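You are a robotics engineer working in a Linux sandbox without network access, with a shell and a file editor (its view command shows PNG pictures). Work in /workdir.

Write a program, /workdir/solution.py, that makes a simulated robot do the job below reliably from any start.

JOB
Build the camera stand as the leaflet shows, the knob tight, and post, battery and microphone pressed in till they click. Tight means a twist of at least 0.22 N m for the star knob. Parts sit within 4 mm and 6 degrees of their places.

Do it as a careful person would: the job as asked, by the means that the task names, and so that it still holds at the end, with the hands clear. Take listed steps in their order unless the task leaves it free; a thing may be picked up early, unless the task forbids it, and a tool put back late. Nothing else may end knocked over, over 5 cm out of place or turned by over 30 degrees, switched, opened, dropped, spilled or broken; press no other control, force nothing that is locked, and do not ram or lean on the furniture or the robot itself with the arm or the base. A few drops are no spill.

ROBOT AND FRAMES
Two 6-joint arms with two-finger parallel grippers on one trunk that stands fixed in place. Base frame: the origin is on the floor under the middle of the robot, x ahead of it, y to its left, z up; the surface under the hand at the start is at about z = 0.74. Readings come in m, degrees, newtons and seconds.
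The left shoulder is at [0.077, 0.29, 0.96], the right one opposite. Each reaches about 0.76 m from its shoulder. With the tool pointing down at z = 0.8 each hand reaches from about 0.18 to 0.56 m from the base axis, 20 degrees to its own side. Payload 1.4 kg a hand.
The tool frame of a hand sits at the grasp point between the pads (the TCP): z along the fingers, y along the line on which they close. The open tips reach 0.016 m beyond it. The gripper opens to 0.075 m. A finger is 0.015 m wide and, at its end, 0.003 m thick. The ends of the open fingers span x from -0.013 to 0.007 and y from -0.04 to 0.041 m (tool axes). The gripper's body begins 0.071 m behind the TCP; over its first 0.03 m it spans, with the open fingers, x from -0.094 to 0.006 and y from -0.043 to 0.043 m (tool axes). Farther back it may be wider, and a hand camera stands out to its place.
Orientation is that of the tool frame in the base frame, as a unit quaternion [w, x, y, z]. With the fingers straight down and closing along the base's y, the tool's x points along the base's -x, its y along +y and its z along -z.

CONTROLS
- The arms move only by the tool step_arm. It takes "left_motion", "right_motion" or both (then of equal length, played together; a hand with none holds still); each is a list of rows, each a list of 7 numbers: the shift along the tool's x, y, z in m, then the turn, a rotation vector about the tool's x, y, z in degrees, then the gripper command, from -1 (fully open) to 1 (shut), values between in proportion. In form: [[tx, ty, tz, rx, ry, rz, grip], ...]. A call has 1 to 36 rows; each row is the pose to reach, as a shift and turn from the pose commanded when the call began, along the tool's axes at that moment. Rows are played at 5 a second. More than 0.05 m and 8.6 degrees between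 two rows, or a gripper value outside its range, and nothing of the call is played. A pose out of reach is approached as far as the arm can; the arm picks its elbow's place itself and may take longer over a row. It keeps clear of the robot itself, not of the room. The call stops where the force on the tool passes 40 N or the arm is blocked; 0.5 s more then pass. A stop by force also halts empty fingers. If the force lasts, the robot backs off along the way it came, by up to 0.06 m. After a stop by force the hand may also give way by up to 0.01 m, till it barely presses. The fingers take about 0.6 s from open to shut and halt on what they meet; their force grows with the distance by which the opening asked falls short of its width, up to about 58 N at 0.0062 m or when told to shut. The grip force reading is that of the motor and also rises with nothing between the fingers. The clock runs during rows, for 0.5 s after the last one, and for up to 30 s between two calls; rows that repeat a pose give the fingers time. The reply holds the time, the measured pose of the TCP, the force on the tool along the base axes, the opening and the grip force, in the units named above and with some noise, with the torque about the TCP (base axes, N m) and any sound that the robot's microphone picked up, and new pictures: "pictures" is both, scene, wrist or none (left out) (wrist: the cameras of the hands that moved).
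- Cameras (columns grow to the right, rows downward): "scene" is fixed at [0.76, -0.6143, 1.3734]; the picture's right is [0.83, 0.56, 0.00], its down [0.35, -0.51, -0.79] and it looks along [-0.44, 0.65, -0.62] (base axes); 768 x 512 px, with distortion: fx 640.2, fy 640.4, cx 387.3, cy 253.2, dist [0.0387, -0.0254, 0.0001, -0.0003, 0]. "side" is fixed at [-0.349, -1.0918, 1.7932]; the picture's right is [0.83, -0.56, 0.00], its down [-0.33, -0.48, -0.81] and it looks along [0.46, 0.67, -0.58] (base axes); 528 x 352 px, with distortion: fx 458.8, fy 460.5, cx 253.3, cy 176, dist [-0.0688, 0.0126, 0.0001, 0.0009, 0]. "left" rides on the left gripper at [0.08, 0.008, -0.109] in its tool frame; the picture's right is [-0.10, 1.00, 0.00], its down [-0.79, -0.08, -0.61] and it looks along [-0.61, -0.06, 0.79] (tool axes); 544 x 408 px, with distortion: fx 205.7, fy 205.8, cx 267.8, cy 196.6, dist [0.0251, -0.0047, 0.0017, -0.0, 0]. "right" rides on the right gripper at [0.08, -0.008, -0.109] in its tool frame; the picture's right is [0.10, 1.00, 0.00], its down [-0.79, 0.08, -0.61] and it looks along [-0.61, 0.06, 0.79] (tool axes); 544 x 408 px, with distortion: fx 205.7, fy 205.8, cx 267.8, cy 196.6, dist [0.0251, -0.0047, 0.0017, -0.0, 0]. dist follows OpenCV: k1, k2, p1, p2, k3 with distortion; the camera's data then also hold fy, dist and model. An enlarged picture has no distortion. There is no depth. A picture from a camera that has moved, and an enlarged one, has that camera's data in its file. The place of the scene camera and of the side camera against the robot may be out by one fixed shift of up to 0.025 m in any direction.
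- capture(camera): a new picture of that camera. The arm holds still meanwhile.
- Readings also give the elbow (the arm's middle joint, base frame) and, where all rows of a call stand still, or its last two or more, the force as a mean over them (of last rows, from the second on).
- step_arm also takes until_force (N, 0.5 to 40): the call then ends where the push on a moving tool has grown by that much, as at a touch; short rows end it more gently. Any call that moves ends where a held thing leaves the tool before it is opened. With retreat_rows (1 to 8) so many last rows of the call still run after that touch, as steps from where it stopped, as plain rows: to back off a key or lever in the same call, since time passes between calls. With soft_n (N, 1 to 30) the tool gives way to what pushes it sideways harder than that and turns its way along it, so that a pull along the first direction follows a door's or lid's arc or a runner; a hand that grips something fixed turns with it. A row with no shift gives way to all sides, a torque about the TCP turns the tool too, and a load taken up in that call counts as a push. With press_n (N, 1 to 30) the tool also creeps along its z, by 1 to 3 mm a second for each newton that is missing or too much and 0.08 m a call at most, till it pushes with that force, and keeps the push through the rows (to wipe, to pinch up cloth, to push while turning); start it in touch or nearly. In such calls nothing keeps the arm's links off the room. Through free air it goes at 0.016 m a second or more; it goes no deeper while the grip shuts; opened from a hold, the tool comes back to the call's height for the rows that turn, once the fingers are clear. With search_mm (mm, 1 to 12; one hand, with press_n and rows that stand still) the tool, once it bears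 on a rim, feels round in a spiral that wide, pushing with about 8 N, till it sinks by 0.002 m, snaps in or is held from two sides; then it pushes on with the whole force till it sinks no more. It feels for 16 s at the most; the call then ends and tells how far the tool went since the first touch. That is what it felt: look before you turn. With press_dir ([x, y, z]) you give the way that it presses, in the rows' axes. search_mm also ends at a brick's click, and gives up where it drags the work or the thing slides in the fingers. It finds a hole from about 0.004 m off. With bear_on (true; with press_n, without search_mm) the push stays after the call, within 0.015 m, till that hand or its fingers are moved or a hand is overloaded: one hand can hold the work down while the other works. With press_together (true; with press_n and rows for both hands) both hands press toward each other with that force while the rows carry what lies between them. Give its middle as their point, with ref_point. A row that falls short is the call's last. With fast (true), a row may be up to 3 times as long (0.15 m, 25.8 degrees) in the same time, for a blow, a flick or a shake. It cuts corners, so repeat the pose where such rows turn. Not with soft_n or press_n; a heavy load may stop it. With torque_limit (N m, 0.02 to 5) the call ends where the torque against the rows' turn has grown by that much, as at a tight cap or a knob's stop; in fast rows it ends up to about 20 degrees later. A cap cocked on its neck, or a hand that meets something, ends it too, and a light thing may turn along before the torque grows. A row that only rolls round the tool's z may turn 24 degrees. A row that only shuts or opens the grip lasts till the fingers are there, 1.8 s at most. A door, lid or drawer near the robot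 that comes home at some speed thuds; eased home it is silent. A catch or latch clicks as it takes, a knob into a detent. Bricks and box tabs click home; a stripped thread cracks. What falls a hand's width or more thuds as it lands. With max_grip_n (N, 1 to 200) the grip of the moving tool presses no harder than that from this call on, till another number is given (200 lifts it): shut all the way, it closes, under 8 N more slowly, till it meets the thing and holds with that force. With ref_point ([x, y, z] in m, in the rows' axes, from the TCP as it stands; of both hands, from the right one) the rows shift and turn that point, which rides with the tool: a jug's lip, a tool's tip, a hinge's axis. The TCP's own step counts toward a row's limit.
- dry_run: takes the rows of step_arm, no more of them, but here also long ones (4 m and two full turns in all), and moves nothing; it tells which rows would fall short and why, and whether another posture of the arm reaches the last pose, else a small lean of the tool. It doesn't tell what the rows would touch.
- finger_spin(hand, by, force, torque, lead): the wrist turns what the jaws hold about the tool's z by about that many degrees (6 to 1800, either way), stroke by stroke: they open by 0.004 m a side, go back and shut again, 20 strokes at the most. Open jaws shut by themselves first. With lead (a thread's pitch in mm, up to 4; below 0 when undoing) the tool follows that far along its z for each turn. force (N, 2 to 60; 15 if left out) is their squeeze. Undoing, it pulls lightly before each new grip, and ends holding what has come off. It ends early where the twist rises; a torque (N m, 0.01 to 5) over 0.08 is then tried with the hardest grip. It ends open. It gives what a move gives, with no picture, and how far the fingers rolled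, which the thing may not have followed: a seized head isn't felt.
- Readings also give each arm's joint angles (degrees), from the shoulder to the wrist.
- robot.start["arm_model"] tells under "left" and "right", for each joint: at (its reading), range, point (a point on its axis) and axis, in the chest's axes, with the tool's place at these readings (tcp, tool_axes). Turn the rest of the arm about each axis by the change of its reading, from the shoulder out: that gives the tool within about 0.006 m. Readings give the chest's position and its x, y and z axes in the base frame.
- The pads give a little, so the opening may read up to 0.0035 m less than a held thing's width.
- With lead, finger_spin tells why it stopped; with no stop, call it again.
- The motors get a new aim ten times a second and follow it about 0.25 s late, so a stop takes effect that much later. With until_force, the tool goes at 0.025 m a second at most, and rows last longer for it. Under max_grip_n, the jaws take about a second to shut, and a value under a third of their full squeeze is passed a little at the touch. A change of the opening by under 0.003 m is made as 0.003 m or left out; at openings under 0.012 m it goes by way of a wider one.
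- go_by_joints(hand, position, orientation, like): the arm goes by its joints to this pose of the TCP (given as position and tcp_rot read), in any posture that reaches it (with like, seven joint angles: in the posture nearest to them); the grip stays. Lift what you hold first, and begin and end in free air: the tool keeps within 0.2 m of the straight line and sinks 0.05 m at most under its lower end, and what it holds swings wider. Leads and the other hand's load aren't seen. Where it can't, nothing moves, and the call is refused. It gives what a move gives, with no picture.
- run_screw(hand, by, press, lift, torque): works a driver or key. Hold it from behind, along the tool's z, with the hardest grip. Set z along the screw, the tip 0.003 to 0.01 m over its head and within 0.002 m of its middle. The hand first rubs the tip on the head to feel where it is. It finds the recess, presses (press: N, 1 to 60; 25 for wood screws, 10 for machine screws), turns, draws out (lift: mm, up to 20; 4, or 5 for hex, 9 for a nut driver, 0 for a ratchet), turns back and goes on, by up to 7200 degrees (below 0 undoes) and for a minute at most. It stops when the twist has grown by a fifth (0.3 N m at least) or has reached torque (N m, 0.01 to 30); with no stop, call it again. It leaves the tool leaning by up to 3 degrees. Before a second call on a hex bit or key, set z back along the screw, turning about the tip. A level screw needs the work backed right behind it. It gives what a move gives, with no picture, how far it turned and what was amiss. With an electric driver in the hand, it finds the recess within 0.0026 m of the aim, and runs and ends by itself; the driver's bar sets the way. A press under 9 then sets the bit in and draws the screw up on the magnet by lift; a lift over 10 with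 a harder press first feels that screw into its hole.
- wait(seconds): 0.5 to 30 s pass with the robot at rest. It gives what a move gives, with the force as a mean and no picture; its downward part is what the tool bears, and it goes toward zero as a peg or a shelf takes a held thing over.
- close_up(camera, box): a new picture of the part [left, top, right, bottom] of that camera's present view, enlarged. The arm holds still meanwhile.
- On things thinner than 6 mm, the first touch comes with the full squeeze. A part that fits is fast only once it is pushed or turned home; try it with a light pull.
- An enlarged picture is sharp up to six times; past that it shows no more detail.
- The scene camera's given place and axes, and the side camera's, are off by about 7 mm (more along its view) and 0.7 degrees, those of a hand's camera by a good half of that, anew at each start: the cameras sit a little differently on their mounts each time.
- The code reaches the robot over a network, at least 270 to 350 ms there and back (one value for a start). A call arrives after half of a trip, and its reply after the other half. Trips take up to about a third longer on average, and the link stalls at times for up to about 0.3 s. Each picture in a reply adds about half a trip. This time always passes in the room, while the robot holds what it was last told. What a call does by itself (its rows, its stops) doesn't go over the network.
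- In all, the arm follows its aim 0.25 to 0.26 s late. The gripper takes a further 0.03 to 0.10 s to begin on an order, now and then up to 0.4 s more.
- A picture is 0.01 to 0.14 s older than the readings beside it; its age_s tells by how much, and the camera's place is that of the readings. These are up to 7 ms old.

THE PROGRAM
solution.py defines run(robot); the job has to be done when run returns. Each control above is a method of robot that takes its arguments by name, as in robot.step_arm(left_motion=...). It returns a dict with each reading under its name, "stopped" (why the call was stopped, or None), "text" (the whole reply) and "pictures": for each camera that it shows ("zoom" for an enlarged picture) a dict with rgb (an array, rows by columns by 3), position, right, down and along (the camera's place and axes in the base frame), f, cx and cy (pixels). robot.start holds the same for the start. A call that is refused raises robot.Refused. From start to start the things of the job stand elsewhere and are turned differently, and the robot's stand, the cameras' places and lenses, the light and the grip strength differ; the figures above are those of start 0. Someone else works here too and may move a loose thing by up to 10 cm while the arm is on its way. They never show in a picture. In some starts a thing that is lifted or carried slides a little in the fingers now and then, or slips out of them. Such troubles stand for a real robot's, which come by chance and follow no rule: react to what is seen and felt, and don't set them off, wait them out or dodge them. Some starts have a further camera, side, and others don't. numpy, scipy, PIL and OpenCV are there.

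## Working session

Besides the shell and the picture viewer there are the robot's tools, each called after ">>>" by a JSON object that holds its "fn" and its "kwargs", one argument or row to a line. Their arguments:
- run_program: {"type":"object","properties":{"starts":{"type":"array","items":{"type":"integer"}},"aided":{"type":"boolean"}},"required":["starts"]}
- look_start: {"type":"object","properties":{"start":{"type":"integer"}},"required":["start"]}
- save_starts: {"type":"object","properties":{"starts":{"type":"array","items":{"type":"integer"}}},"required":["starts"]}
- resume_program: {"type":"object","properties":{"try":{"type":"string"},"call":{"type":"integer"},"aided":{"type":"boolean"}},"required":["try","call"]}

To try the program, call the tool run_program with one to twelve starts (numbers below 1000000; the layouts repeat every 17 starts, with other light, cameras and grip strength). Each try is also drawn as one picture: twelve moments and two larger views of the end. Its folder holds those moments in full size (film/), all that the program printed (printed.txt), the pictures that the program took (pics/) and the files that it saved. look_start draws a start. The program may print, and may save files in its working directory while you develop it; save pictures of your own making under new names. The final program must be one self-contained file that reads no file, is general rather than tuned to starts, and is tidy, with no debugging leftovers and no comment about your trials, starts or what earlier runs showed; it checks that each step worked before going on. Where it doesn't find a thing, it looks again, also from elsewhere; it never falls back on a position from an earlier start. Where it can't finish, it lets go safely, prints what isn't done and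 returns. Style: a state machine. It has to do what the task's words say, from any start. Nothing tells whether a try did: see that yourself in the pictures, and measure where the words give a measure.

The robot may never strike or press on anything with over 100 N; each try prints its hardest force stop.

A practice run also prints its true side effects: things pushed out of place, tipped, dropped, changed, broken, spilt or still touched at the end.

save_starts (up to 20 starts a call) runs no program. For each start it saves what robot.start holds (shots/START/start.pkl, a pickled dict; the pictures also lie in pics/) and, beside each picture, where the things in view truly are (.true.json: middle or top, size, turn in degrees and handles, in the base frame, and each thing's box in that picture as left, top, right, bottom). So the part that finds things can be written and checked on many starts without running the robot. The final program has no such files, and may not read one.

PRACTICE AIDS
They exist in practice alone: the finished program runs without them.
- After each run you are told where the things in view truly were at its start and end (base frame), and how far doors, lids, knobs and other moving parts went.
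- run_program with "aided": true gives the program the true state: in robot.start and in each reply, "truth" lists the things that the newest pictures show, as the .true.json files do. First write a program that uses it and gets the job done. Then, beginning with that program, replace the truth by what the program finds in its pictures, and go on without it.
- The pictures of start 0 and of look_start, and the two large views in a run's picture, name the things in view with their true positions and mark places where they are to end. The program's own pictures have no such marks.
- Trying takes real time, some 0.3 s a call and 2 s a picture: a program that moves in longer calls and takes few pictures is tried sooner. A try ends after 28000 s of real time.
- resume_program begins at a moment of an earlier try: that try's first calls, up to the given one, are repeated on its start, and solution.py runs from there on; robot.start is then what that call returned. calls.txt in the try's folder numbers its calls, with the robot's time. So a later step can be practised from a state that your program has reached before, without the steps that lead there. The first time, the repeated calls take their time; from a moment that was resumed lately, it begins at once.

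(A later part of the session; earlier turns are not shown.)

>>> {"fn": "run_program", "kwargs": {
  "starts": [85,86,87,88,89,90,91,92,93,94,95,96]
}}

```text
start 85: the program ran to its end; ended at 961 s after 442 calls; force stops 0; side effects: none; picture: runs/028_start85/film.png
truly, at the start (base frame, m): stand plate middle [0.41, -0.085, 0.76], turned -85.0 degrees; ring lamp middle [0.597, -0.044, 0.75], turned -113.0 degrees; square spacer middle [0.385, 0.208, 0.754], turned 133.0 degrees; camera arm middle [0.279, 0.049, 0.75], turned 87.0 degrees; video camera middle [0.366, -0.29, 0.78], turned 11.0 degrees; square post middle [0.539, 0.217, 0.838], turned -59.0 degrees; star knob middle [0.438, 0.076, 0.753], turned -103.0 degrees; camera battery middle [0.591, -0.193, 0.75], turned 155.0 degrees; microphone middle [0.255, 0.173, 0.75], turned -16.0 degrees; post block middle [0.511, 0.2, 0.757], turned -59.0 degrees; swap box lid flap middle [0.44, -0.398, 0.741], turned to 0.0 degrees (shut 90.0, open 0.0); swap box left lid wing middle [0.324, -0.501, 0.741], turned to 0.0 degrees (shut 90.0, open 0.0); swap box lid middle [0.44, -0.504, 0.741], turned to 0.0 degrees (shut 90.0, open 0.0); swap box right lid wing middle [0.556, -0.501, 0.741], turned to 0.0 degrees (shut 90.0, open 0.0)
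truly, at the end (base frame, m): stand plate middle [0.41, -0.085, 0.76], turned -85.0 degrees; ring lamp middle [0.41, -0.08, 0.862], turned -85.0 degrees; square spacer middle [0.404, -0.01, 0.886], turned 94.0 degrees; camera arm middle [0.409, -0.073, 0.91], turned -86.0 degrees; video camera middle [0.412, -0.119, 0.922], turned -85.0 degrees; square post middle [0.404, -0.01, 0.842], turned -85.0 degrees; star knob middle [0.404, -0.01, 0.933], turned 146.0 degrees; camera battery middle [0.412, -0.119, 0.966], turned 95.0 degrees; microphone middle [0.467, -0.158, 0.802], turned -79.0 degrees; post block middle [0.511, 0.2, 0.757], turned -59.0 degrees; swap box lid flap middle [0.44, -0.398, 0.741], turned to 0.0 degrees (shut 90.0, open 0.0); swap box left lid wing middle [0.324, -0.501, 0.741], turned to 0.0 degrees (shut 90.0, open 0.0); swap box lid middle [0.44, -0.504, 0.741], turned to 0.0 degrees (shut 90.0, open 0.0)
truly, parts that move: swap box lid flap turns from 90 (shut) to 0 (open) degrees: 0 at the start, 0 to 0 on the way, 0 at the end; swap box left lid wing turns from 90 (shut) to 0 (open) degrees: 0 at the start, 0 to 0 on the way, 0 at the end; swap box lid turns from 90 (shut) to 0 (open) degrees: 0 at the start, 0 to 0 on the way, 0 at the end; swap box right lid wing turns from 90 (shut) to 0 (open) degrees: 0 at the start, 0 to 0 on the way, 0 at the end; swap box left back ear turns from 90 (shut) to 0 (open) degrees: 0 at the start, 0 to 0 on the way, 0 at the end; swap box back wall turns from 90 (shut) to 0 (open) degrees: -0 at the start, -0 to -0 on the way, -0 at the end; swap box right back ear turns from 90 (shut) to 0 (open) degrees: 0 at the start, 0 to 0 on the way, 0 at the end

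start 86: the program ran to its end; ended at 1071 s after 515 calls; force stops 0; side effects: none; picture: runs/028_start86/film.png
truly, at the start (base frame, m): stand plate middle [0.439, 0.068, 0.76], turned -89.0 degrees; ring lamp middle [0.581, 0.158, 0.75], turned 93.0 degrees; square spacer middle [0.287, 0.274, 0.754], turned 108.0 degrees; camera arm middle [0.291, 0.051, 0.75], turned 82.0 degrees; video camera middle [0.587, -0.118, 0.78], turned -48.0 degrees; square post middle [0.581, 0.353, 0.838], turned -86.0 degrees; star knob middle [0.392, 0.23, 0.753], turned -75.0 degrees; camera battery middle [0.374, -0.082, 0.75], turned 89.0 degrees; microphone middle [0.388, 0.329, 0.75], turned 81.0 degrees; swap box left lid wing middle [0.324, -0.351, 0.741], turned to 0.0 degrees (shut 90.0, open 0.0); swap box left back ear middle [0.314, -0.466, 0.741], turned to 0.0 degrees (shut 90.0, open 0.0); swap box lid middle [0.44, -0.354, 0.741], turned to 0.0 degrees (shut 90.0, open 0.0); swap box back wall middle [0.44, -0.465, 0.741], turned to -0.0 degrees (shut 90.0, open 0.0); swap box lid flap middle [0.44, -0.248, 0.741], turned to 0.0 degrees (shut 90.0, open 0.0); swap box left side middle [0.314, -0.582, 0.741], turned to 0.0 degrees (shut 90.0, open 0.0); post block middle [0.548, 0.351, 0.757], turned -86.0 degrees
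truly, at the end (base frame, m): stand plate middle [0.439, 0.068, 0.76], turned -89.0 degrees; ring lamp middle [0.438, 0.073, 0.862], turned -90.0 degrees; square spacer middle [0.438, 0.143, 0.886], turned 90.0 degrees; camera arm middle [0.438, 0.079, 0.91], turned -90.0 degrees; video camera middle [0.437, 0.034, 0.922], turned -90.0 degrees; square post middle [0.438, 0.143, 0.842], turned -90.0 degrees; star knob middle [0.438, 0.143, 0.933], turned 82.0 degrees; camera battery middle [0.437, 0.034, 0.966], turned 90.0 degrees; microphone middle [0.489, -0.01, 0.802], turned -66.0 degrees; swap box left lid wing middle [0.324, -0.351, 0.741], turned to 0.0 degrees (shut 90.0, open 0.0); swap box lid flap middle [0.44, -0.248, 0.741], turned to 0.0 degrees (shut 90.0, open 0.0); swap box lid middle [0.44, -0.354, 0.741], turned to 0.0 degrees (shut 90.0, open 0.0); swap box left back ear middle [0.314, -0.466, 0.741], turned to 0.0 degrees (shut 90.0, open 0.0); post block middle [0.535, 0.325, 0.757], turned -92.0 degrees; swap box back wall middle [0.44, -0.465, 0.741], turned to -0.0 degrees (shut 90.0, open 0.0); swap box right lid wing middle [0.556, -0.351, 0.741], turned to 0.0 degrees (shut 90.0, open 0.0)
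truly, parts that move: swap box left lid wing turns from 90 (shut) to 0 (open) degrees: 0 at the start, 0 to 0 on the way, 0 at the end; swap box left back ear turns from 90 (shut) to 0 (open) degrees: 0 at the start, 0 to 0 on the way, 0 at the end; swap box lid turns from 90 (shut) to 0 (open) degrees: 0 at the start, 0 to 0 on the way, 0 at the end; swap box back wall turns from 90 (shut) to 0 (open) degrees: -0 at the start, -0 to -0 on the way, -0 at the end; swap box lid flap turns from 90 (shut) to 0 (open) degrees: 0 at the start, 0 to 0 on the way, 0 at the end; swap box left side turns from 90 (shut) to 0 (open) degrees: 0 at the start, 0 to 0 on the way, 0 at the end; swap box right lid wing turns from 90 (shut) to 0 (open) degrees: 0 at the start, 0 to 0 on the way, 0 at the end; swap box right back ear turns from 90 (shut) to 0 (open) degrees: 0 at the start, 0 to 0 on the way, 0 at the end

start 87: the program ran to its end; ended at 961 s after 453 calls; force stops 0; side effects: none; picture: runs/028_start87/film.png
truly, at the start (base frame, m): stand plate middle [0.473, -0.063, 0.76], turned 87.0 degrees; ring lamp middle [0.635, -0.046, 0.75], turned 78.0 degrees; square spacer middle [0.436, 0.076, 0.754], turned -163.0 degrees; camera arm middle [0.337, -0.071, 0.75], turned -81.0 degrees; video camera middle [0.456, -0.253, 0.78], turned -174.0 degrees; square post middle [0.508, 0.164, 0.838], turned -96.0 degrees; star knob middle [0.72, 0.243, 0.753], turned 37.0 degrees; camera battery middle [0.333, 0.07, 0.75], turned -144.0 degrees; microphone middle [0.672, 0.138, 0.75], turned 176.0 degrees; post block middle [0.475, 0.167, 0.757], turned -96.0 degrees; swap box lid flap middle [0.49, -0.348, 0.741], turned to 0.0 degrees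 (shut 90.0, open 0.0); swap box left lid wing middle [0.374, -0.451, 0.741], turned to 0.0 degrees (shut 90.0, open 0.0); swap box lid middle [0.49, -0.454, 0.741], turned to 0.0 degrees (shut 90.0, open 0.0)
truly, at the end (base frame, m): stand plate middle [0.473, -0.063, 0.76], turned 87.0 degrees; ring lamp middle [0.472, -0.068, 0.862], turned 87.0 degrees; square spacer middle [0.468, -0.138, 0.886], turned 177.0 degrees; camera arm middle [0.472, -0.074, 0.91], turned 87.0 degrees; video camera middle [0.475, -0.028, 0.922], turned 86.0 degrees; square post middle [0.468, -0.138, 0.842], turned -93.0 degrees; star knob middle [0.468, -0.138, 0.933], turned -96.0 degrees; camera battery middle [0.475, -0.028, 0.966], turned -94.0 degrees; microphone middle [0.427, 0.018, 0.802], turned -169.0 degrees; post block middle [0.475, 0.167, 0.757], turned -96.0 degrees; swap box left lid wing middle [0.374, -0.451, 0.741], turned to 0.0 degrees (shut 90.0, open 0.0); swap box lid flap middle [0.49, -0.348, 0.741], turned to 0.0 degrees (shut 90.0, open 0.0); swap box lid middle [0.49, -0.454, 0.741], turned to 0.0 degrees (shut 90.0, open 0.0); swap box left back ear middle [0.364, -0.566, 0.741], turned to 0.0 degrees (shut 90.0, open 0.0)
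truly, parts that move: swap box lid flap turns from 90 (shut) to 0 (open) degrees: 0 at the start, 0 to 0 on the way, 0 at the end; swap box left lid wing turns from 90 (shut) to 0 (open) degrees: 0 at the start, 0 to 0 on the way, 0 at the end; swap box lid turns from 90 (shut) to 0 (open) degrees: 0 at the start, 0 to 0 on the way, 0 at the end; swap box left back ear turns from 90 (shut) to 0 (open) degrees: 0 at the start, 0 to 0 on the way, 0 at the end; swap box right lid wing turns from 90 (shut) to 0 (open) degrees: 0 at the start, 0 to 0 on the way, 0 at the end; swap box back wall turns from 90 (shut) to 0 (open) degrees: -0 at the start, -0 to -0 on the way, -0 at the end; swap box right back ear turns from 90 (shut) to 0 (open) degrees: 0 at the start, 0 to 0 on the way, 0 at the end

start 88: the program ran to its end; ended at 1013 s after 455 calls; force stops 0; side effects: none; picture: runs/028_start88/film.png
truly, at the start (base frame, m): stand plate middle [0.466, -0.078, 0.76], turned -89.0 degrees; ring lamp middle [0.649, -0.223, 0.75], turned -105.0 degrees; square spacer middle [0.506, 0.31, 0.754], turned -74.0 degrees; camera arm middle [0.326, -0.105, 0.75], turned -89.0 degrees; video camera middle [0.43, -0.336, 0.78], turned -89.0 degrees; square post middle [0.601, 0.118, 0.838], turned -83.0 degrees; star knob middle [0.529, 0.218, 0.753], turned 156.0 degrees; camera battery middle [0.605, 0.008, 0.75], turned -4.0 degrees; microphone middle [0.304, 0.176, 0.75], turned 156.0 degrees; swap box left lid wing middle [0.374, -0.501, 0.741], turned to 0.0 degrees (shut 90.0, open 0.0); swap box left back ear middle [0.364, -0.616, 0.741], turned to 0.0 degrees (shut 90.0, open 0.0); swap box lid flap middle [0.49, -0.398, 0.741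], turned to 0.0 degrees (shut 90.0, open 0.0); swap box lid middle [0.49, -0.504, 0.741], turned to 0.0 degrees (shut 90.0, open 0.0); post block middle [0.569, 0.114, 0.757], turned -83.0 degrees; swap box back wall middle [0.49, -0.615, 0.741], turned to -0.0 degrees (shut 90.0, open 0.0); swap box left side middle [0.364, -0.732, 0.741], turned to 0.0 degrees (shut 90.0, open 0.0)
truly, at the end (base frame, m): stand plate middle [0.466, -0.078, 0.76], turned -89.0 degrees; ring lamp middle [0.466, -0.073, 0.862], turned -89.0 degrees; square spacer middle [0.465, -0.003, 0.886], turned -89.0 degrees; camera arm middle [0.465, -0.066, 0.91], turned -90.0 degrees; video camera middle [0.465, -0.113, 0.922], turned -90.0 degrees; square post middle [0.465, -0.003, 0.842], turned -89.0 degrees; star knob middle [0.465, -0.003, 0.933], turned 19.0 degrees; camera battery middle [0.465, -0.113, 0.966], turned -90.0 degrees; microphone middle [0.517, -0.155, 0.802], turned -65.0 degrees; swap box lid flap middle [0.49, -0.398, 0.741], turned to 0.0 degrees (shut 90.0, open 0.0); swap box left lid wing middle [0.374, -0.501, 0.741], turned to 0.0 degrees (shut 90.0, open 0.0); post block middle [0.568, 0.114, 0.757], turned -83.0 degrees; swap box lid middle [0.49, -0.504, 0.741], turned to 0.0 degrees (shut 90.0, open 0.0)
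truly, parts that move: swap box left lid wing turns from 90 (shut) to 0 (open) degrees: 0 at the start, 0 to 0 on the way, 0 at the end; swap box left back ear turns from 90 (shut) to 0 (open) degrees: 0 at the start, 0 to 0 on the way, 0 at the end; swap box lid flap turns from 90 (shut) to 0 (open) degrees: 0 at the start, 0 to 0 on the way, 0 at the end; swap box lid turns from 90 (shut) to 0 (open) degrees: 0 at the start, 0 to 0 on the way, 0 at the end; swap box back wall turns from 90 (shut) to 0 (open) degrees: -0 at the start, -0 to -0 on the way, -0 at the end; swap box left side turns from 90 (shut) to 0 (open) degrees: 0 at the start, 0 to 0 on the way, 0 at the end; swap box right lid wing turns from 90 (shut) to 0 (open) degrees: 0 at the start, 0 to 0 on the way, 0 at the end; swap box right back ear turns from 90 (shut) to 0 (open) degrees: 0 at the start, 0 to 0 on the way, 0 at the end

start 89: the program ran to its end; ended at 1095 s after 519 calls; force stops 0; side effects: none; picture: runs/028_start89/film.png
truly, at the start (base frame, m): stand plate middle [0.402, -0.168, 0.76], turned 77.0 degrees; ring lamp middle [0.592, -0.033, 0.75], turned -76.0 degrees; square spacer middle [0.465, 0.12, 0.754], turned -59.0 degrees; camera arm middle [0.373, 0.301, 0.75], turned 15.0 degrees; video camera middle [0.561, -0.214, 0.78], turned -92.0 degrees; square post middle [0.556, 0.211, 0.838], turned -90.0 degrees; star knob middle [0.56, 0.137, 0.753], turned 65.0 degrees; camera battery middle [0.31, 0.033, 0.75], turned -74.0 degrees; microphone middle [0.563, 0.279, 0.75], turned 130.0 degrees; post block middle [0.523, 0.211, 0.757], turned -90.0 degrees; swap box lid flap middle [0.44, -0.348, 0.741], turned to 0.0 degrees (shut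 90.0, open 0.0)
truly, at the end (base frame, m): stand plate middle [0.402, -0.168, 0.76], turned 77.0 degrees; ring lamp middle [0.401, -0.173, 0.862], turned 77.0 degrees; square spacer middle [0.386, -0.242, 0.886], turned -103.0 degrees; camera arm middle [0.4, -0.18, 0.91], turned 77.0 degrees; video camera middle [0.41, -0.134, 0.922], turned -103.0 degrees; square post middle [0.385, -0.242, 0.842], turned 167.0 degrees; star knob middle [0.385, -0.241, 0.933], turned -108.0 degrees; camera battery middle [0.41, -0.134, 0.966], turned -104.0 degrees; microphone middle [0.371, -0.081, 0.802], turned 102.0 degrees; swap box lid flap middle [0.44, -0.348, 0.741], turned to 0.0 degrees (shut 90.0, open 0.0); swap box left lid wing middle [0.324, -0.451, 0.741], turned to 0.0 degrees (shut 90.0, open 0.0); post block middle [0.521, 0.211, 0.757], turned -91.0 degrees; swap box lid middle [0.44, -0.454, 0.741], turned to 0.0 degrees (shut 90.0, open 0.0); swap box left back ear middle [0.314, -0.566, 0.741], turned to 0.0 degrees (shut 90.0, open 0.0); swap box right lid wing middle [0.556, -0.451, 0.741], turned to 0.0 degrees (shut 90.0, open 0.0); swap box back wall middle [0.44, -0.565, 0.741], turned to -0.0 degrees (shut 90.0, open 0.0)
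truly, parts that move: swap box lid flap turns from 90 (shut) to 0 (open) degrees: 0 at the start, 0 to 0 on the way, 0 at the end; swap box left lid wing turns from 90 (shut) to 0 (open) degrees: 0 at the start, 0 to 0 on the way, 0 at the end; swap box lid turns from 90 (shut) to 0 (open) degrees: 0 at the start, 0 to 0 on the way, 0 at the end; swap box left back ear turns from 90 (shut) to 0 (open) degrees: 0 at the start, 0 to 0 on the way, 0 at the end; swap box right lid wing turns from 90 (shut) to 0 (open) degrees: 0 at the start, 0 to 0 on the way, 0 at the end; swap box back wall turns from 90 (shut) to 0 (open) degrees: -0 at the start, -0 to -0 on the way, -0 at the end; swap box right back ear turns from 90 (shut) to 0 (open) degrees: 0 at the start, 0 to 0 on the way, 0 at the end

start 90: the program ran to its end; ended at 1013 s after 459 calls; force stops 0; side effects: none; picture: runs/028_start90/film.png
truly, at the start (base frame, m): stand plate middle [0.482, 0.038, 0.76], turned -95.0 degrees; ring lamp middle [0.636, 0.009, 0.75], turned -95.0 degrees; square spacer middle [0.678, 0.173, 0.754], turned 165.0 degrees; camera arm middle [0.334, 0.051, 0.75], turned 110.0 degrees; video camera middle [0.558, -0.199, 0.78], turned 152.0 degrees; square post middle [0.592, 0.191, 0.838], turned -88.0 degrees; star knob middle [0.426, 0.184, 0.753], turned 169.0 degrees; camera battery middle [0.437, -0.156, 0.75], turned 126.0 degrees; microphone middle [0.548, 0.235, 0.75], turned 72.0 degrees; swap box left lid wing middle [0.374, -0.401, 0.741], turned to 0.0 degrees (shut 90.0, open 0.0); swap box left back ear middle [0.364, -0.516, 0.741], turned to 0.0 degrees (shut 90.0, open 0.0); swap box lid middle [0.49, -0.404, 0.741], turned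 to 0.0 degrees (shut 90.0, open 0.0); swap box left side middle [0.364, -0.632, 0.741], turned to 0.0 degrees (shut 90.0, open 0.0); swap box back wall middle [0.49, -0.515, 0.741], turned to -0.0 degrees (shut 90.0, open 0.0); post block middle [0.56, 0.19, 0.757], turned -88.0 degrees; swap box lid flap middle [0.49, -0.298, 0.741], turned to 0.0 degrees (shut 90.0, open 0.0)
truly, at the end (base frame, m): stand plate middle [0.482, 0.038, 0.76], turned -95.0 degrees; ring lamp middle [0.483, 0.042, 0.862], turned -95.0 degrees; square spacer middle [0.49, 0.112, 0.886], turned 175.0 degrees; camera arm middle [0.484, 0.049, 0.91], turned -96.0 degrees; video camera middle [0.478, 0.002, 0.922], turned -96.0 degrees; square post middle [0.489, 0.112, 0.842], turned -95.0 degrees; star knob middle [0.489, 0.112, 0.933], turned 79.0 degrees; camera battery middle [0.478, 0.002, 0.966], turned 84.0 degrees; microphone middle [0.525, -0.045, 0.802], turned -71.0 degrees; swap box left lid wing middle [0.374, -0.401, 0.741], turned to 0.0 degrees (shut 90.0, open 0.0); swap box lid flap middle [0.49, -0.298, 0.741], turned to 0.0 degrees (shut 90.0, open 0.0); swap box lid middle [0.49, -0.404, 0.741], turned to 0.0 degrees (shut 90.0, open 0.0); post block middle [0.56, 0.19, 0.757], turned -88.0 degrees; swap box left back ear middle [0.364, -0.516, 0.741], turned to 0.0 degrees (shut 90.0, open 0.0); swap box back wall middle [0.49, -0.515, 0.741], turned to -0.0 degrees (shut 90.0, open 0.0)
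truly, parts that move: swap box left lid wing turns from 90 (shut) to 0 (open) degrees: 0 at the start, 0 to 0 on the way, 0 at the end; swap box left back ear turns from 90 (shut) to 0 (open) degrees: 0 at the start, 0 to 0 on the way, 0 at the end; swap box lid turns from 90 (shut) to 0 (open) degrees: 0 at the start, 0 to 0 on the way, 0 at the end; swap box left side turns from 90 (shut) to 0 (open) degrees: 0 at the start, 0 to 0 on the way, 0 at the end; swap box back wall turns from 90 (shut) to 0 (open) degrees: -0 at the start, -0 to -0 on the way, -0 at the end; swap box lid flap turns from 90 (shut) to 0 (open) degrees: 0 at the start, 0 to 0 on the way, 0 at the end; swap box right lid wing turns from 90 (shut) to 0 (open) degrees: 0 at the start, 0 to 0 on the way, 0 at the end; swap box right back ear turns from 90 (shut) to 0 (open) degrees: 0 at the start, 0 to 0 on the way, 0 at the end

start 91: the program ran to its end; ended at 906 s after 423 calls; force stops 0; side effects: none; picture: runs/028_start91/film.png
truly, at the start (base frame, m): stand plate middle [0.386, 0.012, 0.76], turned -85.0 degrees; ring lamp middle [0.548, 0.002, 0.75], turned -83.0 degrees; square spacer middle [0.249, 0.205, 0.754], turned -58.0 degrees; camera arm middle [0.247, -0.092, 0.75], turned -80.0 degrees; video camera middle [0.408, -0.192, 0.78], turned -119.0 degrees; square post middle [0.529, 0.218, 0.838], turned -91.0 degrees; star knob middle [0.58, 0.32, 0.753], turned 129.0 degrees; camera battery middle [0.515, -0.151, 0.75], turned -57.0 degrees; microphone middle [0.501, 0.161, 0.75], turned 50.0 degrees; swap box left lid wing middle [0.274, -0.451, 0.741], turned to 0.0 degrees (shut 90.0, open 0.0); swap box lid middle [0.39, -0.454,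 0.741], turned to 0.0 degrees (shut 90.0, open 0.0); swap box lid flap middle [0.39, -0.348, 0.741], turned to 0.0 degrees (shut 90.0, open 0.0); swap box left back ear middle [0.264, -0.566, 0.741], turned to 0.0 degrees (shut 90.0, open 0.0); swap box back wall middle [0.39, -0.565, 0.741], turned to -0.0 degrees (shut 90.0, open 0.0); swap box right lid wing middle [0.506, -0.451, 0.741], turned to 0.0 degrees (shut 90.0, open 0.0); post block middle [0.497, 0.219, 0.757], turned -91.0 degrees
truly, at the end (base frame, m): stand plate middle [0.386, 0.012, 0.76], turned -85.0 degrees; ring lamp middle [0.386, 0.017, 0.862], turned -85.0 degrees; square spacer middle [0.38, 0.087, 0.886], turned -85.0 degrees; camera arm middle [0.385, 0.023, 0.91], turned -85.0 degrees; video camera middle [0.388, -0.023, 0.922], turned -85.0 degrees; square post middle [0.38, 0.087, 0.842], turned -175.0 degrees; star knob middle [0.38, 0.087, 0.933], turned -31.0 degrees; camera battery middle [0.388, -0.023, 0.966], turned -85.0 degrees; microphone middle [0.443, -0.062, 0.802], turned -46.0 degrees; swap box lid flap middle [0.39, -0.348, 0.741], turned to 0.0 degrees (shut 90.0, open 0.0); post block middle [0.497, 0.219, 0.757], turned -91.0 degrees; swap box left lid wing middle [0.274, -0.451, 0.741], turned to 0.0 degrees (shut 90.0, open 0.0); swap box lid middle [0.39, -0.454, 0.741], turned to 0.0 degrees (shut 90.0, open 0.0); swap box right lid wing middle [0.506, -0.451, 0.741], turned to 0.0 degrees (shut 90.0, open 0.0); swap box left back ear middle [0.264, -0.566, 0.741], turned to 0.0 degrees (shut 90.0, open 0.0); swap box back wall middle [0.39, -0.565, 0.741], turned to -0.0 degrees (shut 90.0, open 0.0)
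truly, parts that move: swap box left lid wing turns from 90 (shut) to 0 (open) degrees: 0 at the start, 0 to 0 on the way, 0 at the end; swap box lid turns from 90 (shut) to 0 (open) degrees: 0 at the start, 0 to 0 on the way, 0 at the end; swap box lid flap turns from 90 (shut) to 0 (open) degrees: 0 at the start, 0 to 0 on the way, 0 at the end; swap box left back ear turns from 90 (shut) to 0 (open) degrees: 0 at the start, 0 to 0 on the way, 0 at the end; swap box back wall turns from 90 (shut) to 0 (open) degrees: -0 at the start, -0 to -0 on the way, -0 at the end; swap box right lid wing turns from 90 (shut) to 0 (open) degrees: 0 at the start, 0 to 0 on the way, 0 at the end; swap box left side turns from 90 (shut) to 0 (open) degrees: 0 at the start, 0 to 0 on the way, 0 at the end; swap box right back ear turns from 90 (shut) to 0 (open) degrees: 0 at the start, 0 to 0 on the way, 0 at the end

start 92: the program ran to its end; ended at 1100 s after 544 calls; force stops 0; side effects: none; picture: runs/028_start92/film.png
truly, at the start (base frame, m): stand plate middle [0.4, -0.036, 0.76], turned 91.0 degrees; ring lamp middle [0.628, -0.124, 0.75], turned 98.0 degrees; square spacer middle [0.534, 0.292, 0.754], turned 143.0 degrees; camera arm middle [0.361, 0.193, 0.75], turned 114.0 degrees; video camera middle [0.552, -0.285, 0.78], turned -163.0 degrees; square post middle [0.547, 0.167, 0.838], turned -93.0 degrees; star knob middle [0.541, 0.033, 0.753], turned 121.0 degrees; camera battery middle [0.351, -0.24, 0.75], turned -169.0 degrees; microphone middle [0.535, -0.101, 0.75], turned 63.0 degrees; post block middle [0.514, 0.168, 0.757], turned -93.0 degrees; swap box lid flap middle [0.49, -0.398, 0.741], turned to 0.0 degrees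 (shut 90.0, open 0.0); swap box left lid wing middle [0.374, -0.501, 0.741], turned to 0.0 degrees (shut 90.0, open 0.0)
truly, at the end (base frame, m): stand plate middle [0.4, -0.036, 0.76], turned 92.0 degrees; ring lamp middle [0.4, -0.04, 0.862], turned 91.0 degrees; square spacer middle [0.402, -0.111, 0.886], turned 1.0 degrees; camera arm middle [0.401, -0.047, 0.91], turned 91.0 degrees; video camera middle [0.4, -0.001, 0.922], turned 90.0 degrees; square post middle [0.402, -0.111, 0.842], turned -179.0 degrees; star knob middle [0.402, -0.111, 0.933], turned -34.0 degrees; camera battery middle [0.4, -0.001, 0.966], turned -90.0 degrees; microphone middle [0.348, 0.041, 0.802], turned 3.0 degrees; post block middle [0.514, 0.168, 0.757], turned -93.0 degrees; swap box lid flap middle [0.49, -0.398, 0.741], turned to 0.0 degrees (shut 90.0, open 0.0); swap box left lid wing middle [0.374, -0.501, 0.741], turned to 0.0 degrees (shut 90.0, open 0.0); swap box lid middle [0.49, -0.504, 0.741], turned to 0.0 degrees (shut 90.0, open 0.0)
truly, parts that move: swap box lid flap turns from 90 (shut) to 0 (open) degrees: 0 at the start, 0 to 0 on the way, 0 at the end; swap box left lid wing turns from 90 (shut) to 0 (open) degrees: 0 at the start, 0 to 0 on the way, 0 at the end; swap box lid turns from 90 (shut) to 0 (open) degrees: 0 at the start, 0 to 0 on the way, 0 at the end; swap box right lid wing turns from 90 (shut) to 0 (open) degrees: 0 at the start, 0 to 0 on the way, 0 at the end; swap box right back ear turns from 90 (shut) to 0 (open) degrees: 0 at the start, 0 to 0 on the way, 0 at the end; swap box back wall turns from 90 (shut) to 0 (open) degrees: -0 at the start, -0 to -0 on the way, -0 at the end; swap box left back ear turns from 90 (shut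) to 0 (open) degrees: 0 at the start, 0 to 0 on the way, 0 at the end

start 93: the program ran to its end; ended at 1019 s after 442 calls; force stops 0; side effects: none; picture: runs/028_start93/film.png
truly, at the start (base frame, m): stand plate middle [0.484, -0.058, 0.76], turned -96.0 degrees; ring lamp middle [0.649, -0.117, 0.75], turned -97.0 degrees; square spacer middle [0.653, 0.065, 0.754], turned 127.0 degrees; camera arm middle [0.345, 0.01, 0.75], turned -85.0 degrees; video camera middle [0.415, -0.328, 0.78], turned 7.0 degrees; square post middle [0.612, 0.152, 0.838], turned -77.0 degrees; star knob middle [0.334, 0.239, 0.753], turned -6.0 degrees; camera battery middle [0.345, -0.15, 0.75], turned -16.0 degrees; microphone middle [0.51, 0.178, 0.75], turned 59.0 degrees; post block middle [0.58, 0.145, 0.757], turned -77.0 degrees; swap box lid flap middle [0.49, -0.398, 0.741], turned to 0.0 degrees (shut 90.0, open 0.0); swap box left lid wing middle [0.374, -0.501, 0.741], turned to 0.0 degrees (shut 90.0, open 0.0)
truly, at the end (base frame, m): stand plate middle [0.484, -0.058, 0.76], turned -96.0 degrees; ring lamp middle [0.483, -0.053, 0.862], turned -97.0 degrees; square spacer middle [0.492, 0.016, 0.886], turned 173.0 degrees; camera arm middle [0.484, -0.047, 0.91], turned -97.0 degrees; video camera middle [0.478, -0.093, 0.922], turned -97.0 degrees; square post middle [0.491, 0.016, 0.842], turned -97.0 degrees; star knob middle [0.491, 0.016, 0.933], turned -171.0 degrees; camera battery middle [0.478, -0.093, 0.966], turned -97.0 degrees; microphone middle [0.525, -0.141, 0.802], turned -68.0 degrees; swap box lid flap middle [0.49, -0.398, 0.741], turned to 0.0 degrees (shut 90.0, open 0.0); swap box left lid wing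 middle [0.374, -0.501, 0.741], turned to 0.0 degrees (shut 90.0, open 0.0); post block middle [0.576, 0.146, 0.757], turned -77.0 degrees; swap box lid middle [0.49, -0.504, 0.741], turned to 0.0 degrees (shut 90.0, open 0.0)
truly, parts that move: swap box lid flap turns from 90 (shut) to 0 (open) degrees: 0 at the start, 0 to 0 on the way, 0 at the end; swap box left lid wing turns from 90 (shut) to 0 (open) degrees: 0 at the start, 0 to 0 on the way, 0 at the end; swap box lid turns from 90 (shut) to 0 (open) degrees: 0 at the start, 0 to 0 on the way, 0 at the end; swap box right lid wing turns from 90 (shut) to 0 (open) degrees: 0 at the start, 0 to 0 on the way, 0 at the end; swap box back wall turns from 90 (shut) to 0 (open) degrees: -0 at the start, -0 to -0 on the way, -0 at the end; swap box right back ear turns from 90 (shut) to 0 (open) degrees: 0 at the start, 0 to 0 on the way, 0 at the end; swap box left back ear turns from 90 (shut) to 0 (open) degrees: 0 at the start, 0 to 0 on the way, 0 at the end

start 94: the program ran to its end; ended at 966 s after 434 calls; force stops 0; side effects: none; picture: runs/028_start94/film.png
truly, at the start (base frame, m): stand plate middle [0.48, 0.025, 0.76], turned -90.0 degrees; ring lamp middle [0.641, 0.093, 0.75], turned -94.0 degrees; square spacer middle [0.539, 0.183, 0.754], turned 177.0 degrees; camera arm middle [0.339, 0.015, 0.75], turned 75.0 degrees; video camera middle [0.332, -0.136, 0.78], turned -71.0 degrees; square post middle [0.626, 0.301, 0.838], turned -68.0 degrees; star knob middle [0.32, 0.144, 0.753], turned -179.0 degrees; camera battery middle [0.38, -0.239, 0.75], turned 87.0 degrees; microphone middle [0.615, 0.252, 0.75], turned 89.0 degrees; post block middle [0.596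, 0.289, 0.757], turned -68.0 degrees; swap box lid flap middle [0.49, -0.298, 0.741], turned to 0.0 degrees (shut 90.0, open 0.0)
truly, at the end (base frame, m): stand plate middle [0.48, 0.025, 0.76], turned -90.0 degrees; ring lamp middle [0.48, 0.03, 0.862], turned -90.0 degrees; square spacer middle [0.48, 0.1, 0.886], turned 180.0 degrees; camera arm middle [0.48, 0.036, 0.91], turned -90.0 degrees; video camera middle [0.479, -0.01, 0.922], turned -91.0 degrees; square post middle [0.48, 0.1, 0.842], turned -90.0 degrees; star knob middle [0.48, 0.1, 0.933], turned 23.0 degrees; camera battery middle [0.479, -0.011, 0.966], turned 89.0 degrees; microphone middle [0.53, -0.053, 0.802], turned -81.0 degrees; swap box left lid wing middle [0.374, -0.401, 0.741], turned to 0.0 degrees (shut 90.0, open 0.0); swap box lid flap middle [0.49, -0.298, 0.741], turned to 0.0 degrees (shut 90.0, open 0.0); swap box lid middle [0.49, -0.404, 0.741], turned to 0.0 degrees (shut 90.0, open 0.0); swap box left back ear middle [0.364, -0.516, 0.741], turned to 0.0 degrees (shut 90.0, open 0.0); post block middle [0.595, 0.289, 0.757], turned -68.0 degrees; swap box back wall middle [0.49, -0.515, 0.741], turned to -0.0 degrees (shut 90.0, open 0.0)
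truly, parts that move: swap box lid flap turns from 90 (shut) to 0 (open) degrees: 0 at the start, 0 to 0 on the way, 0 at the end; swap box left lid wing turns from 90 (shut) to 0 (open) degrees: 0 at the start, 0 to 0 on the way, 0 at the end; swap box lid turns from 90 (shut) to 0 (open) degrees: 0 at the start, 0 to 0 on the way, 0 at the end; swap box left back ear turns from 90 (shut) to 0 (open) degrees: 0 at the start, 0 to 0 on the way, 0 at the end; swap box back wall turns from 90 (shut) to 0 (open) degrees: -0 at the start, -0 to -0 on the way, -0 at the end; swap box right lid wing turns from 90 (shut) to 0 (open) degrees: 0 at the start, 0 to 0 on the way, 0 at the end; swap box right back ear turns from 90 (shut) to 0 (open) degrees: 0 at the start, 0 to 0 on the way, 0 at the end

start 95: the program ran to its end; ended at 1264 s after 546 calls; force stops 0; side effects: none; picture: runs/028_start95/film.png
truly, at the start (base frame, m): stand plate middle [0.384, -0.108, 0.76], turned -84.0 degrees; ring lamp middle [0.534, -0.083, 0.75], turned -88.0 degrees; square spacer middle [0.414, 0.186, 0.754], turned 139.0 degrees; camera arm middle [0.247, -0.094, 0.75], turned -98.0 degrees; video camera middle [0.469, -0.308, 0.78], turned 96.0 degrees; square post middle [0.475, 0.094, 0.838], turned -79.0 degrees; star knob middle [0.235, 0.254, 0.753], turned 136.0 degrees; camera battery middle [0.33, -0.313, 0.75], turned 138.0 degrees; microphone middle [0.253, 0.058, 0.75], turned 122.0 degrees; post block middle [0.443, 0.088, 0.757], turned -79.0 degrees; swap box lid flap middle [0.39, -0.398, 0.741], turned to 0.0 degrees (shut 90.0, open 0.0); stand leaflet middle [0.716, -0.076, 0.873], turned -95.0 degrees
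truly, at the end (base frame, m): stand plate middle [0.384, -0.108, 0.76], turned -84.0 degrees; ring lamp middle [0.383, -0.103, 0.862], turned -85.0 degrees; square spacer middle [0.377, -0.033, 0.886], turned 95.0 degrees; camera arm middle [0.382, -0.096, 0.91], turned -85.0 degrees; video camera middle [0.387, -0.142, 0.922], turned -85.0 degrees; square post middle [0.376, -0.033, 0.842], turned -175.0 degrees; star knob middle [0.376, -0.033, 0.933], turned 90.0 degrees; camera battery middle [0.387, -0.142, 0.966], turned 95.0 degrees; microphone middle [0.441, -0.18, 0.802], turned -78.0 degrees; swap box lid flap middle [0.39, -0.398, 0.741], turned to 0.0 degrees (shut 90.0, open 0.0); post block middle [0.443, 0.088, 0.757], turned -79.0 degrees; swap box left lid wing middle [0.274, -0.501, 0.741], turned to 0.0 degrees (shut 90.0, open 0.0); swap box lid middle [0.39, -0.504, 0.741], turned to 0.0 degrees (shut 90.0, open 0.0); swap box right lid wing middle [0.506, -0.501, 0.741], turned to 0.0 degrees (shut 90.0, open 0.0)
truly, parts that move: swap box lid flap turns from 90 (shut) to 0 (open) degrees: 0 at the start, 0 to 0 on the way, 0 at the end; swap box left lid wing turns from 90 (shut) to 0 (open) degrees: 0 at the start, 0 to 0 on the way, 0 at the end; swap box lid turns from 90 (shut) to 0 (open) degrees: 0 at the start, 0 to 0 on the way, 0 at the end; swap box right lid wing turns from 90 (shut) to 0 (open) degrees: 0 at the start, 0 to 0 on the way, 0 at the end; swap box right back ear turns from 90 (shut) to 0 (open) degrees: 0 at the start, 0 to 0 on the way, 0 at the end; swap box back wall turns from 90 (shut) to 0 (open) degrees: -0 at the start, -0 to -0 on the way, -0 at the end; swap box left back ear turns from 90 (shut) to 0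 (open) degrees: 0 at the start, 0 to 0 on the way, 0 at the end

start 96: the program ran to its end; ended at 1105 s after 528 calls; force stops 0; side effects: none; picture: runs/028_start96/film.png
truly, at the start (base frame, m): stand plate middle [0.469, -0.15, 0.76], turned 95.0 degrees; ring lamp middle [0.622, -0.069, 0.75], turned -84.0 degrees; square spacer middle [0.437, 0.265, 0.754], turned 50.0 degrees; camera arm middle [0.328, -0.011, 0.75], turned 75.0 degrees; video camera middle [0.56, -0.309, 0.78], turned -46.0 degrees; square post middle [0.507, 0.107, 0.838], turned -62.0 degrees; star knob middle [0.514, 0.271, 0.753], turned -90.0 degrees; camera battery middle [0.332, -0.274, 0.75], turned 81.0 degrees; microphone middle [0.54, 0.067, 0.75], turned 125.0 degrees; post block middle [0.478, 0.092, 0.757], turned -62.0 degrees; swap box lid flap middle [0.49, -0.398, 0.741], turned to 0.0 degrees (shut 90.0, open 0.0); swap box left lid wing middle [0.374, -0.501, 0.741], turned to 0.0 degrees (shut 90.0, open 0.0)
truly, at the end (base frame, m): stand plate middle [0.469, -0.15, 0.76], turned 95.0 degrees; ring lamp middle [0.47, -0.155, 0.862], turned 95.0 degrees; square spacer middle [0.475, -0.225, 0.886], turned 5.0 degrees; camera arm middle [0.47, -0.161, 0.91], turned 94.0 degrees; video camera middle [0.466, -0.115, 0.922], turned 95.0 degrees; square post middle [0.475, -0.225, 0.842], turned -85.0 degrees; star knob middle [0.475, -0.224, 0.933], turned 150.0 degrees; camera battery middle [0.466, -0.115, 0.966], turned 95.0 degrees; microphone middle [0.412, -0.077, 0.802], turned 115.0 degrees; post block middle [0.477, 0.091, 0.757], turned -62.0 degrees; swap box lid flap middle [0.49, -0.398, 0.741], turned to 0.0 degrees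 (shut 90.0, open 0.0); swap box left lid wing middle [0.374, -0.501, 0.741], turned to 0.0 degrees (shut 90.0, open 0.0); swap box lid middle [0.49, -0.504, 0.741], turned to 0.0 degrees (shut 90.0, open 0.0)
truly, parts that move: swap box lid flap turns from 90 (shut) to 0 (open) degrees: 0 at the start, 0 to 0 on the way, 0 at the end; swap box left lid wing turns from 90 (shut) to 0 (open) degrees: 0 at the start, 0 to 0 on the way, 0 at the end; swap box lid turns from 90 (shut) to 0 (open) degrees: 0 at the start, 0 to 0 on the way, 0 at the end; swap box right lid wing turns from 90 (shut) to 0 (open) degrees: 0 at the start, 0 to 0 on the way, 0 at the end; swap box back wall turns from 90 (shut) to 0 (open) degrees: -0 at the start, -0 to -0 on the way, -0 at the end; swap box right back ear turns from 90 (shut) to 0 (open) degrees: 0 at the start, 0 to 0 on the way, 0 at the end; swap box left back ear turns from 90 (shut) to 0 (open) degrees: 0 at the start, 0 to 0 on the way, 0 at the end
```

```bash
cd /workdir; for s in 85 86 87 88 89 90 91 92 93 94 95 96; do echo "--- $s  snaps: $(grep -E '^[0-9]+ push' runs/028_start$s/log.txt | grep -cE 'snap|click')  printed: $(wc -c < runs/028_start$s/printed.txt)  last twist: $(grep ' turned ' runs/028_start$s/log.txt | tail -1 | cut -c1-60)  $(tail -2 runs/028_start$s/log.txt | tr '\n' ' ')"; grep -E '!!|left the tool|leant|thud|out of reach|gone ' runs/028_start$s/log.txt | cut -c1-230; done; grep -E 'belief' runs/028_start86/log.txt | sed -E 's/^([0-9]+).*(block \[[^]]*\] -?[0-9]+).*/\1 \2/'
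```

```text
--- 85  snaps: 3  printed: 0  last twist: 682 turned 46 2288 [0.06 0.63 0.69] [5.48 0.27 4.22]  959 DONE 959 cpu 72 real 1723 rss 354 
387     mv r 2 [394.1 -11.3 951.2] lead [ 0.13  1.91 -0.06  1.23 -0.82  1.35] F [1.9 2.  0.7] w52.1 right hand out of reach, approached as far as the arm can: row 1 (row 1: the arm can't take that pose from this posture; short by 
567     mv r 2 [393.8 -11.3 942.8] lead [ 0.45  1.68 -0.19  1.03  0.12 -0.3 ] F [1.  0.6 0.3] w52.1 right hand out of reach, approached as far as the arm can: row 1 (row 1: the arm can't take that pose from this posture; short by 
612     mv r 2 [393.6 -10.5 941.5] lead [ 0.32  1.67 -0.28  1.3   0.45  0.05] F [1.1 0.4 0.2] w51.8 right hand out of reach, approached as far as the arm can: row 1 (row 1: the arm can't take that pose from this posture; short by 
696 !! MISHAP the camera is not where it was
--- 86  snaps: 3  printed: 0  last twist: 715 turned 53 2288 [0.46 0.09 0.71] [ 0.99 -2.75  3.65]  1069 DONE 1069 cpu 83 real 1960 rss 350 
61 !! MISHAP the post has slid in the fingers
321 !! MISHAP the arm has slid in the fingers
762 !! MISHAP the camera has slid in the fingers
771 !! MISHAP the camera has slid in the fingers
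--- 87  snaps: 3  printed: 0  last twist: 689 turned 41 2276 [0.19 0.58 0.58] [ 2.34 -0.91  3.1 ]  960 DONE 960 cpu 76 real 1775 rss 365 
262 !! MISHAP the arm is not where it was
--- 88  snaps: 3  printed: 0  last twist: 670 turned 49 2293 [ 0.23 -0.13  0.66] [ 1.94 -4.74  3.07]  1012 DONE 1012 cpu 72 real 1855 rss 353 
715 !! MISHAP the camera has slid in the fingers
--- 89  snaps: 3  printed: 0  last twist: 829 turned 53 2287 [-0.1  -0.27  0.61] [-3.13 -0.01  3.53]  1093 DONE 1093 cpu 77 real 1985 rss 366 
173 !! MISHAP the lamp is not where it was
927 !! MISHAP out of reach
--- 90  snaps: 3  printed: 0  last twist: 728 turned 49 2285 [ 0.38 -0.17  0.63] [-1.42 -2.11  1.9 ]  1011 DONE 1011 cpu 80 real 1836 rss 364 
--- 91  snaps: 3  printed: 0  last twist: 623 turned 50 2285 [0.74 0.43 0.67] [ 2.52 -3.56  4.17]  904 DONE 904 cpu 71 real 1647 rss 361 
659 !! MISHAP the camera has slid in the fingers
--- 92  snaps: 3  printed: 0  last twist: 685 turned 52 2286 [0.08 0.11 0.6 ] [-1.18 -0.86  4.25]  1098 DONE 1098 cpu 102 real 1997 rss 362 
768 !! MISHAP the battery is not where it was
806 !! MISHAP the battery has slid in the fingers
934     mv l 36 [ 390.5 -247.5  857.1] lead [-36.33 -38.25  45.23  -6.03 -39.68  57.45] F [-0.9  1.3 -0.5] w0.0 stopped in row 5 (left hand): the held thing left the tool; the commanded pose is now the measured one
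937 !! MISHAP stopped in row 5 (left hand): the held thing left the tool; the commanded pose is now the measured one
988     mv l 36 [ 393.9 -263.   791.1] lead [-21.31 -27.53  15.88   9.25 -14.97  70.47] F [-0.7  2.2  0.2] w0.0 stopped in row 6 (left hand): the held thing left the tool; the commanded pose is now the measured one
990 !! MISHAP stopped in row 6 (left hand): the held thing left the tool; the commanded pose is now the measured one
--- 93  snaps: 3  printed: 0  last twist: 784 turned 20 2297 [0.03 0.2  0.76] [5.75 0.61 4.02]  1016 DONE 1016 cpu 72 real 1836 rss 364 
--- 94  snaps: 3  printed: 0  last twist: 753 turned 53 2287 [0.34 0.1  0.65] [ 0.14 -3.1   5.49]  964 DONE 964 cpu 95 real 1775 rss 364 
--- 95  snaps: 3  printed: 0  last twist: 695 turned 52 2288 [0.22 0.25 0.62] [-1.58 -3.26  1.48]  1262 DONE 1262 cpu 92 real 2315 rss 359 
272     mv r 20 [282.1 -68.1 876.5] lead [ -6.07  18.69 -46.9   32.17  -3.91 -20.6 ] F [-1.3 -0.2 -2.7] w0.0 stopped in row 6 (right hand): the held thing left the tool; the commanded pose is now the measured one
274 !! MISHAP stopped in row 6 (right hand): the held thing left the tool; the commanded pose is now the measured one
928 !! MISHAP the microphone did not click
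980 !! MISHAP the microphone did not click
1033 !! MISHAP the microphone did not click
1085 !! MISHAP the microphone did not click
1138 !! MISHAP the microphone did not click
--- 96  snaps: 3  printed: 0  last twist: 773 turned 44 2280 [0.25 0.4  0.59] [ 2.53 -1.19  2.43]  1103 DONE 1103 cpu 120 real 2029 rss 366 
786 !! MISHAP the camera is not where it was
793 !! MISHAP no way to take the camera
23 block [547.0, 351.0, 757.0] -86
105 block [546.0, 353.0, 757.0] -86
225 block [536.0, 325.0, 757.0] -93
285 block [536.0, 325.0, 757.0] -93
368 block [537.0, 325.0, 757.0] -93
431 block [537.0, 325.0, 757.0] -93
870 block [537.0, 324.0, 757.0] -93
936 block [537.0, 324.0, 757.0] -93
1063 block [537.0, 324.0, 757.0] -93
```

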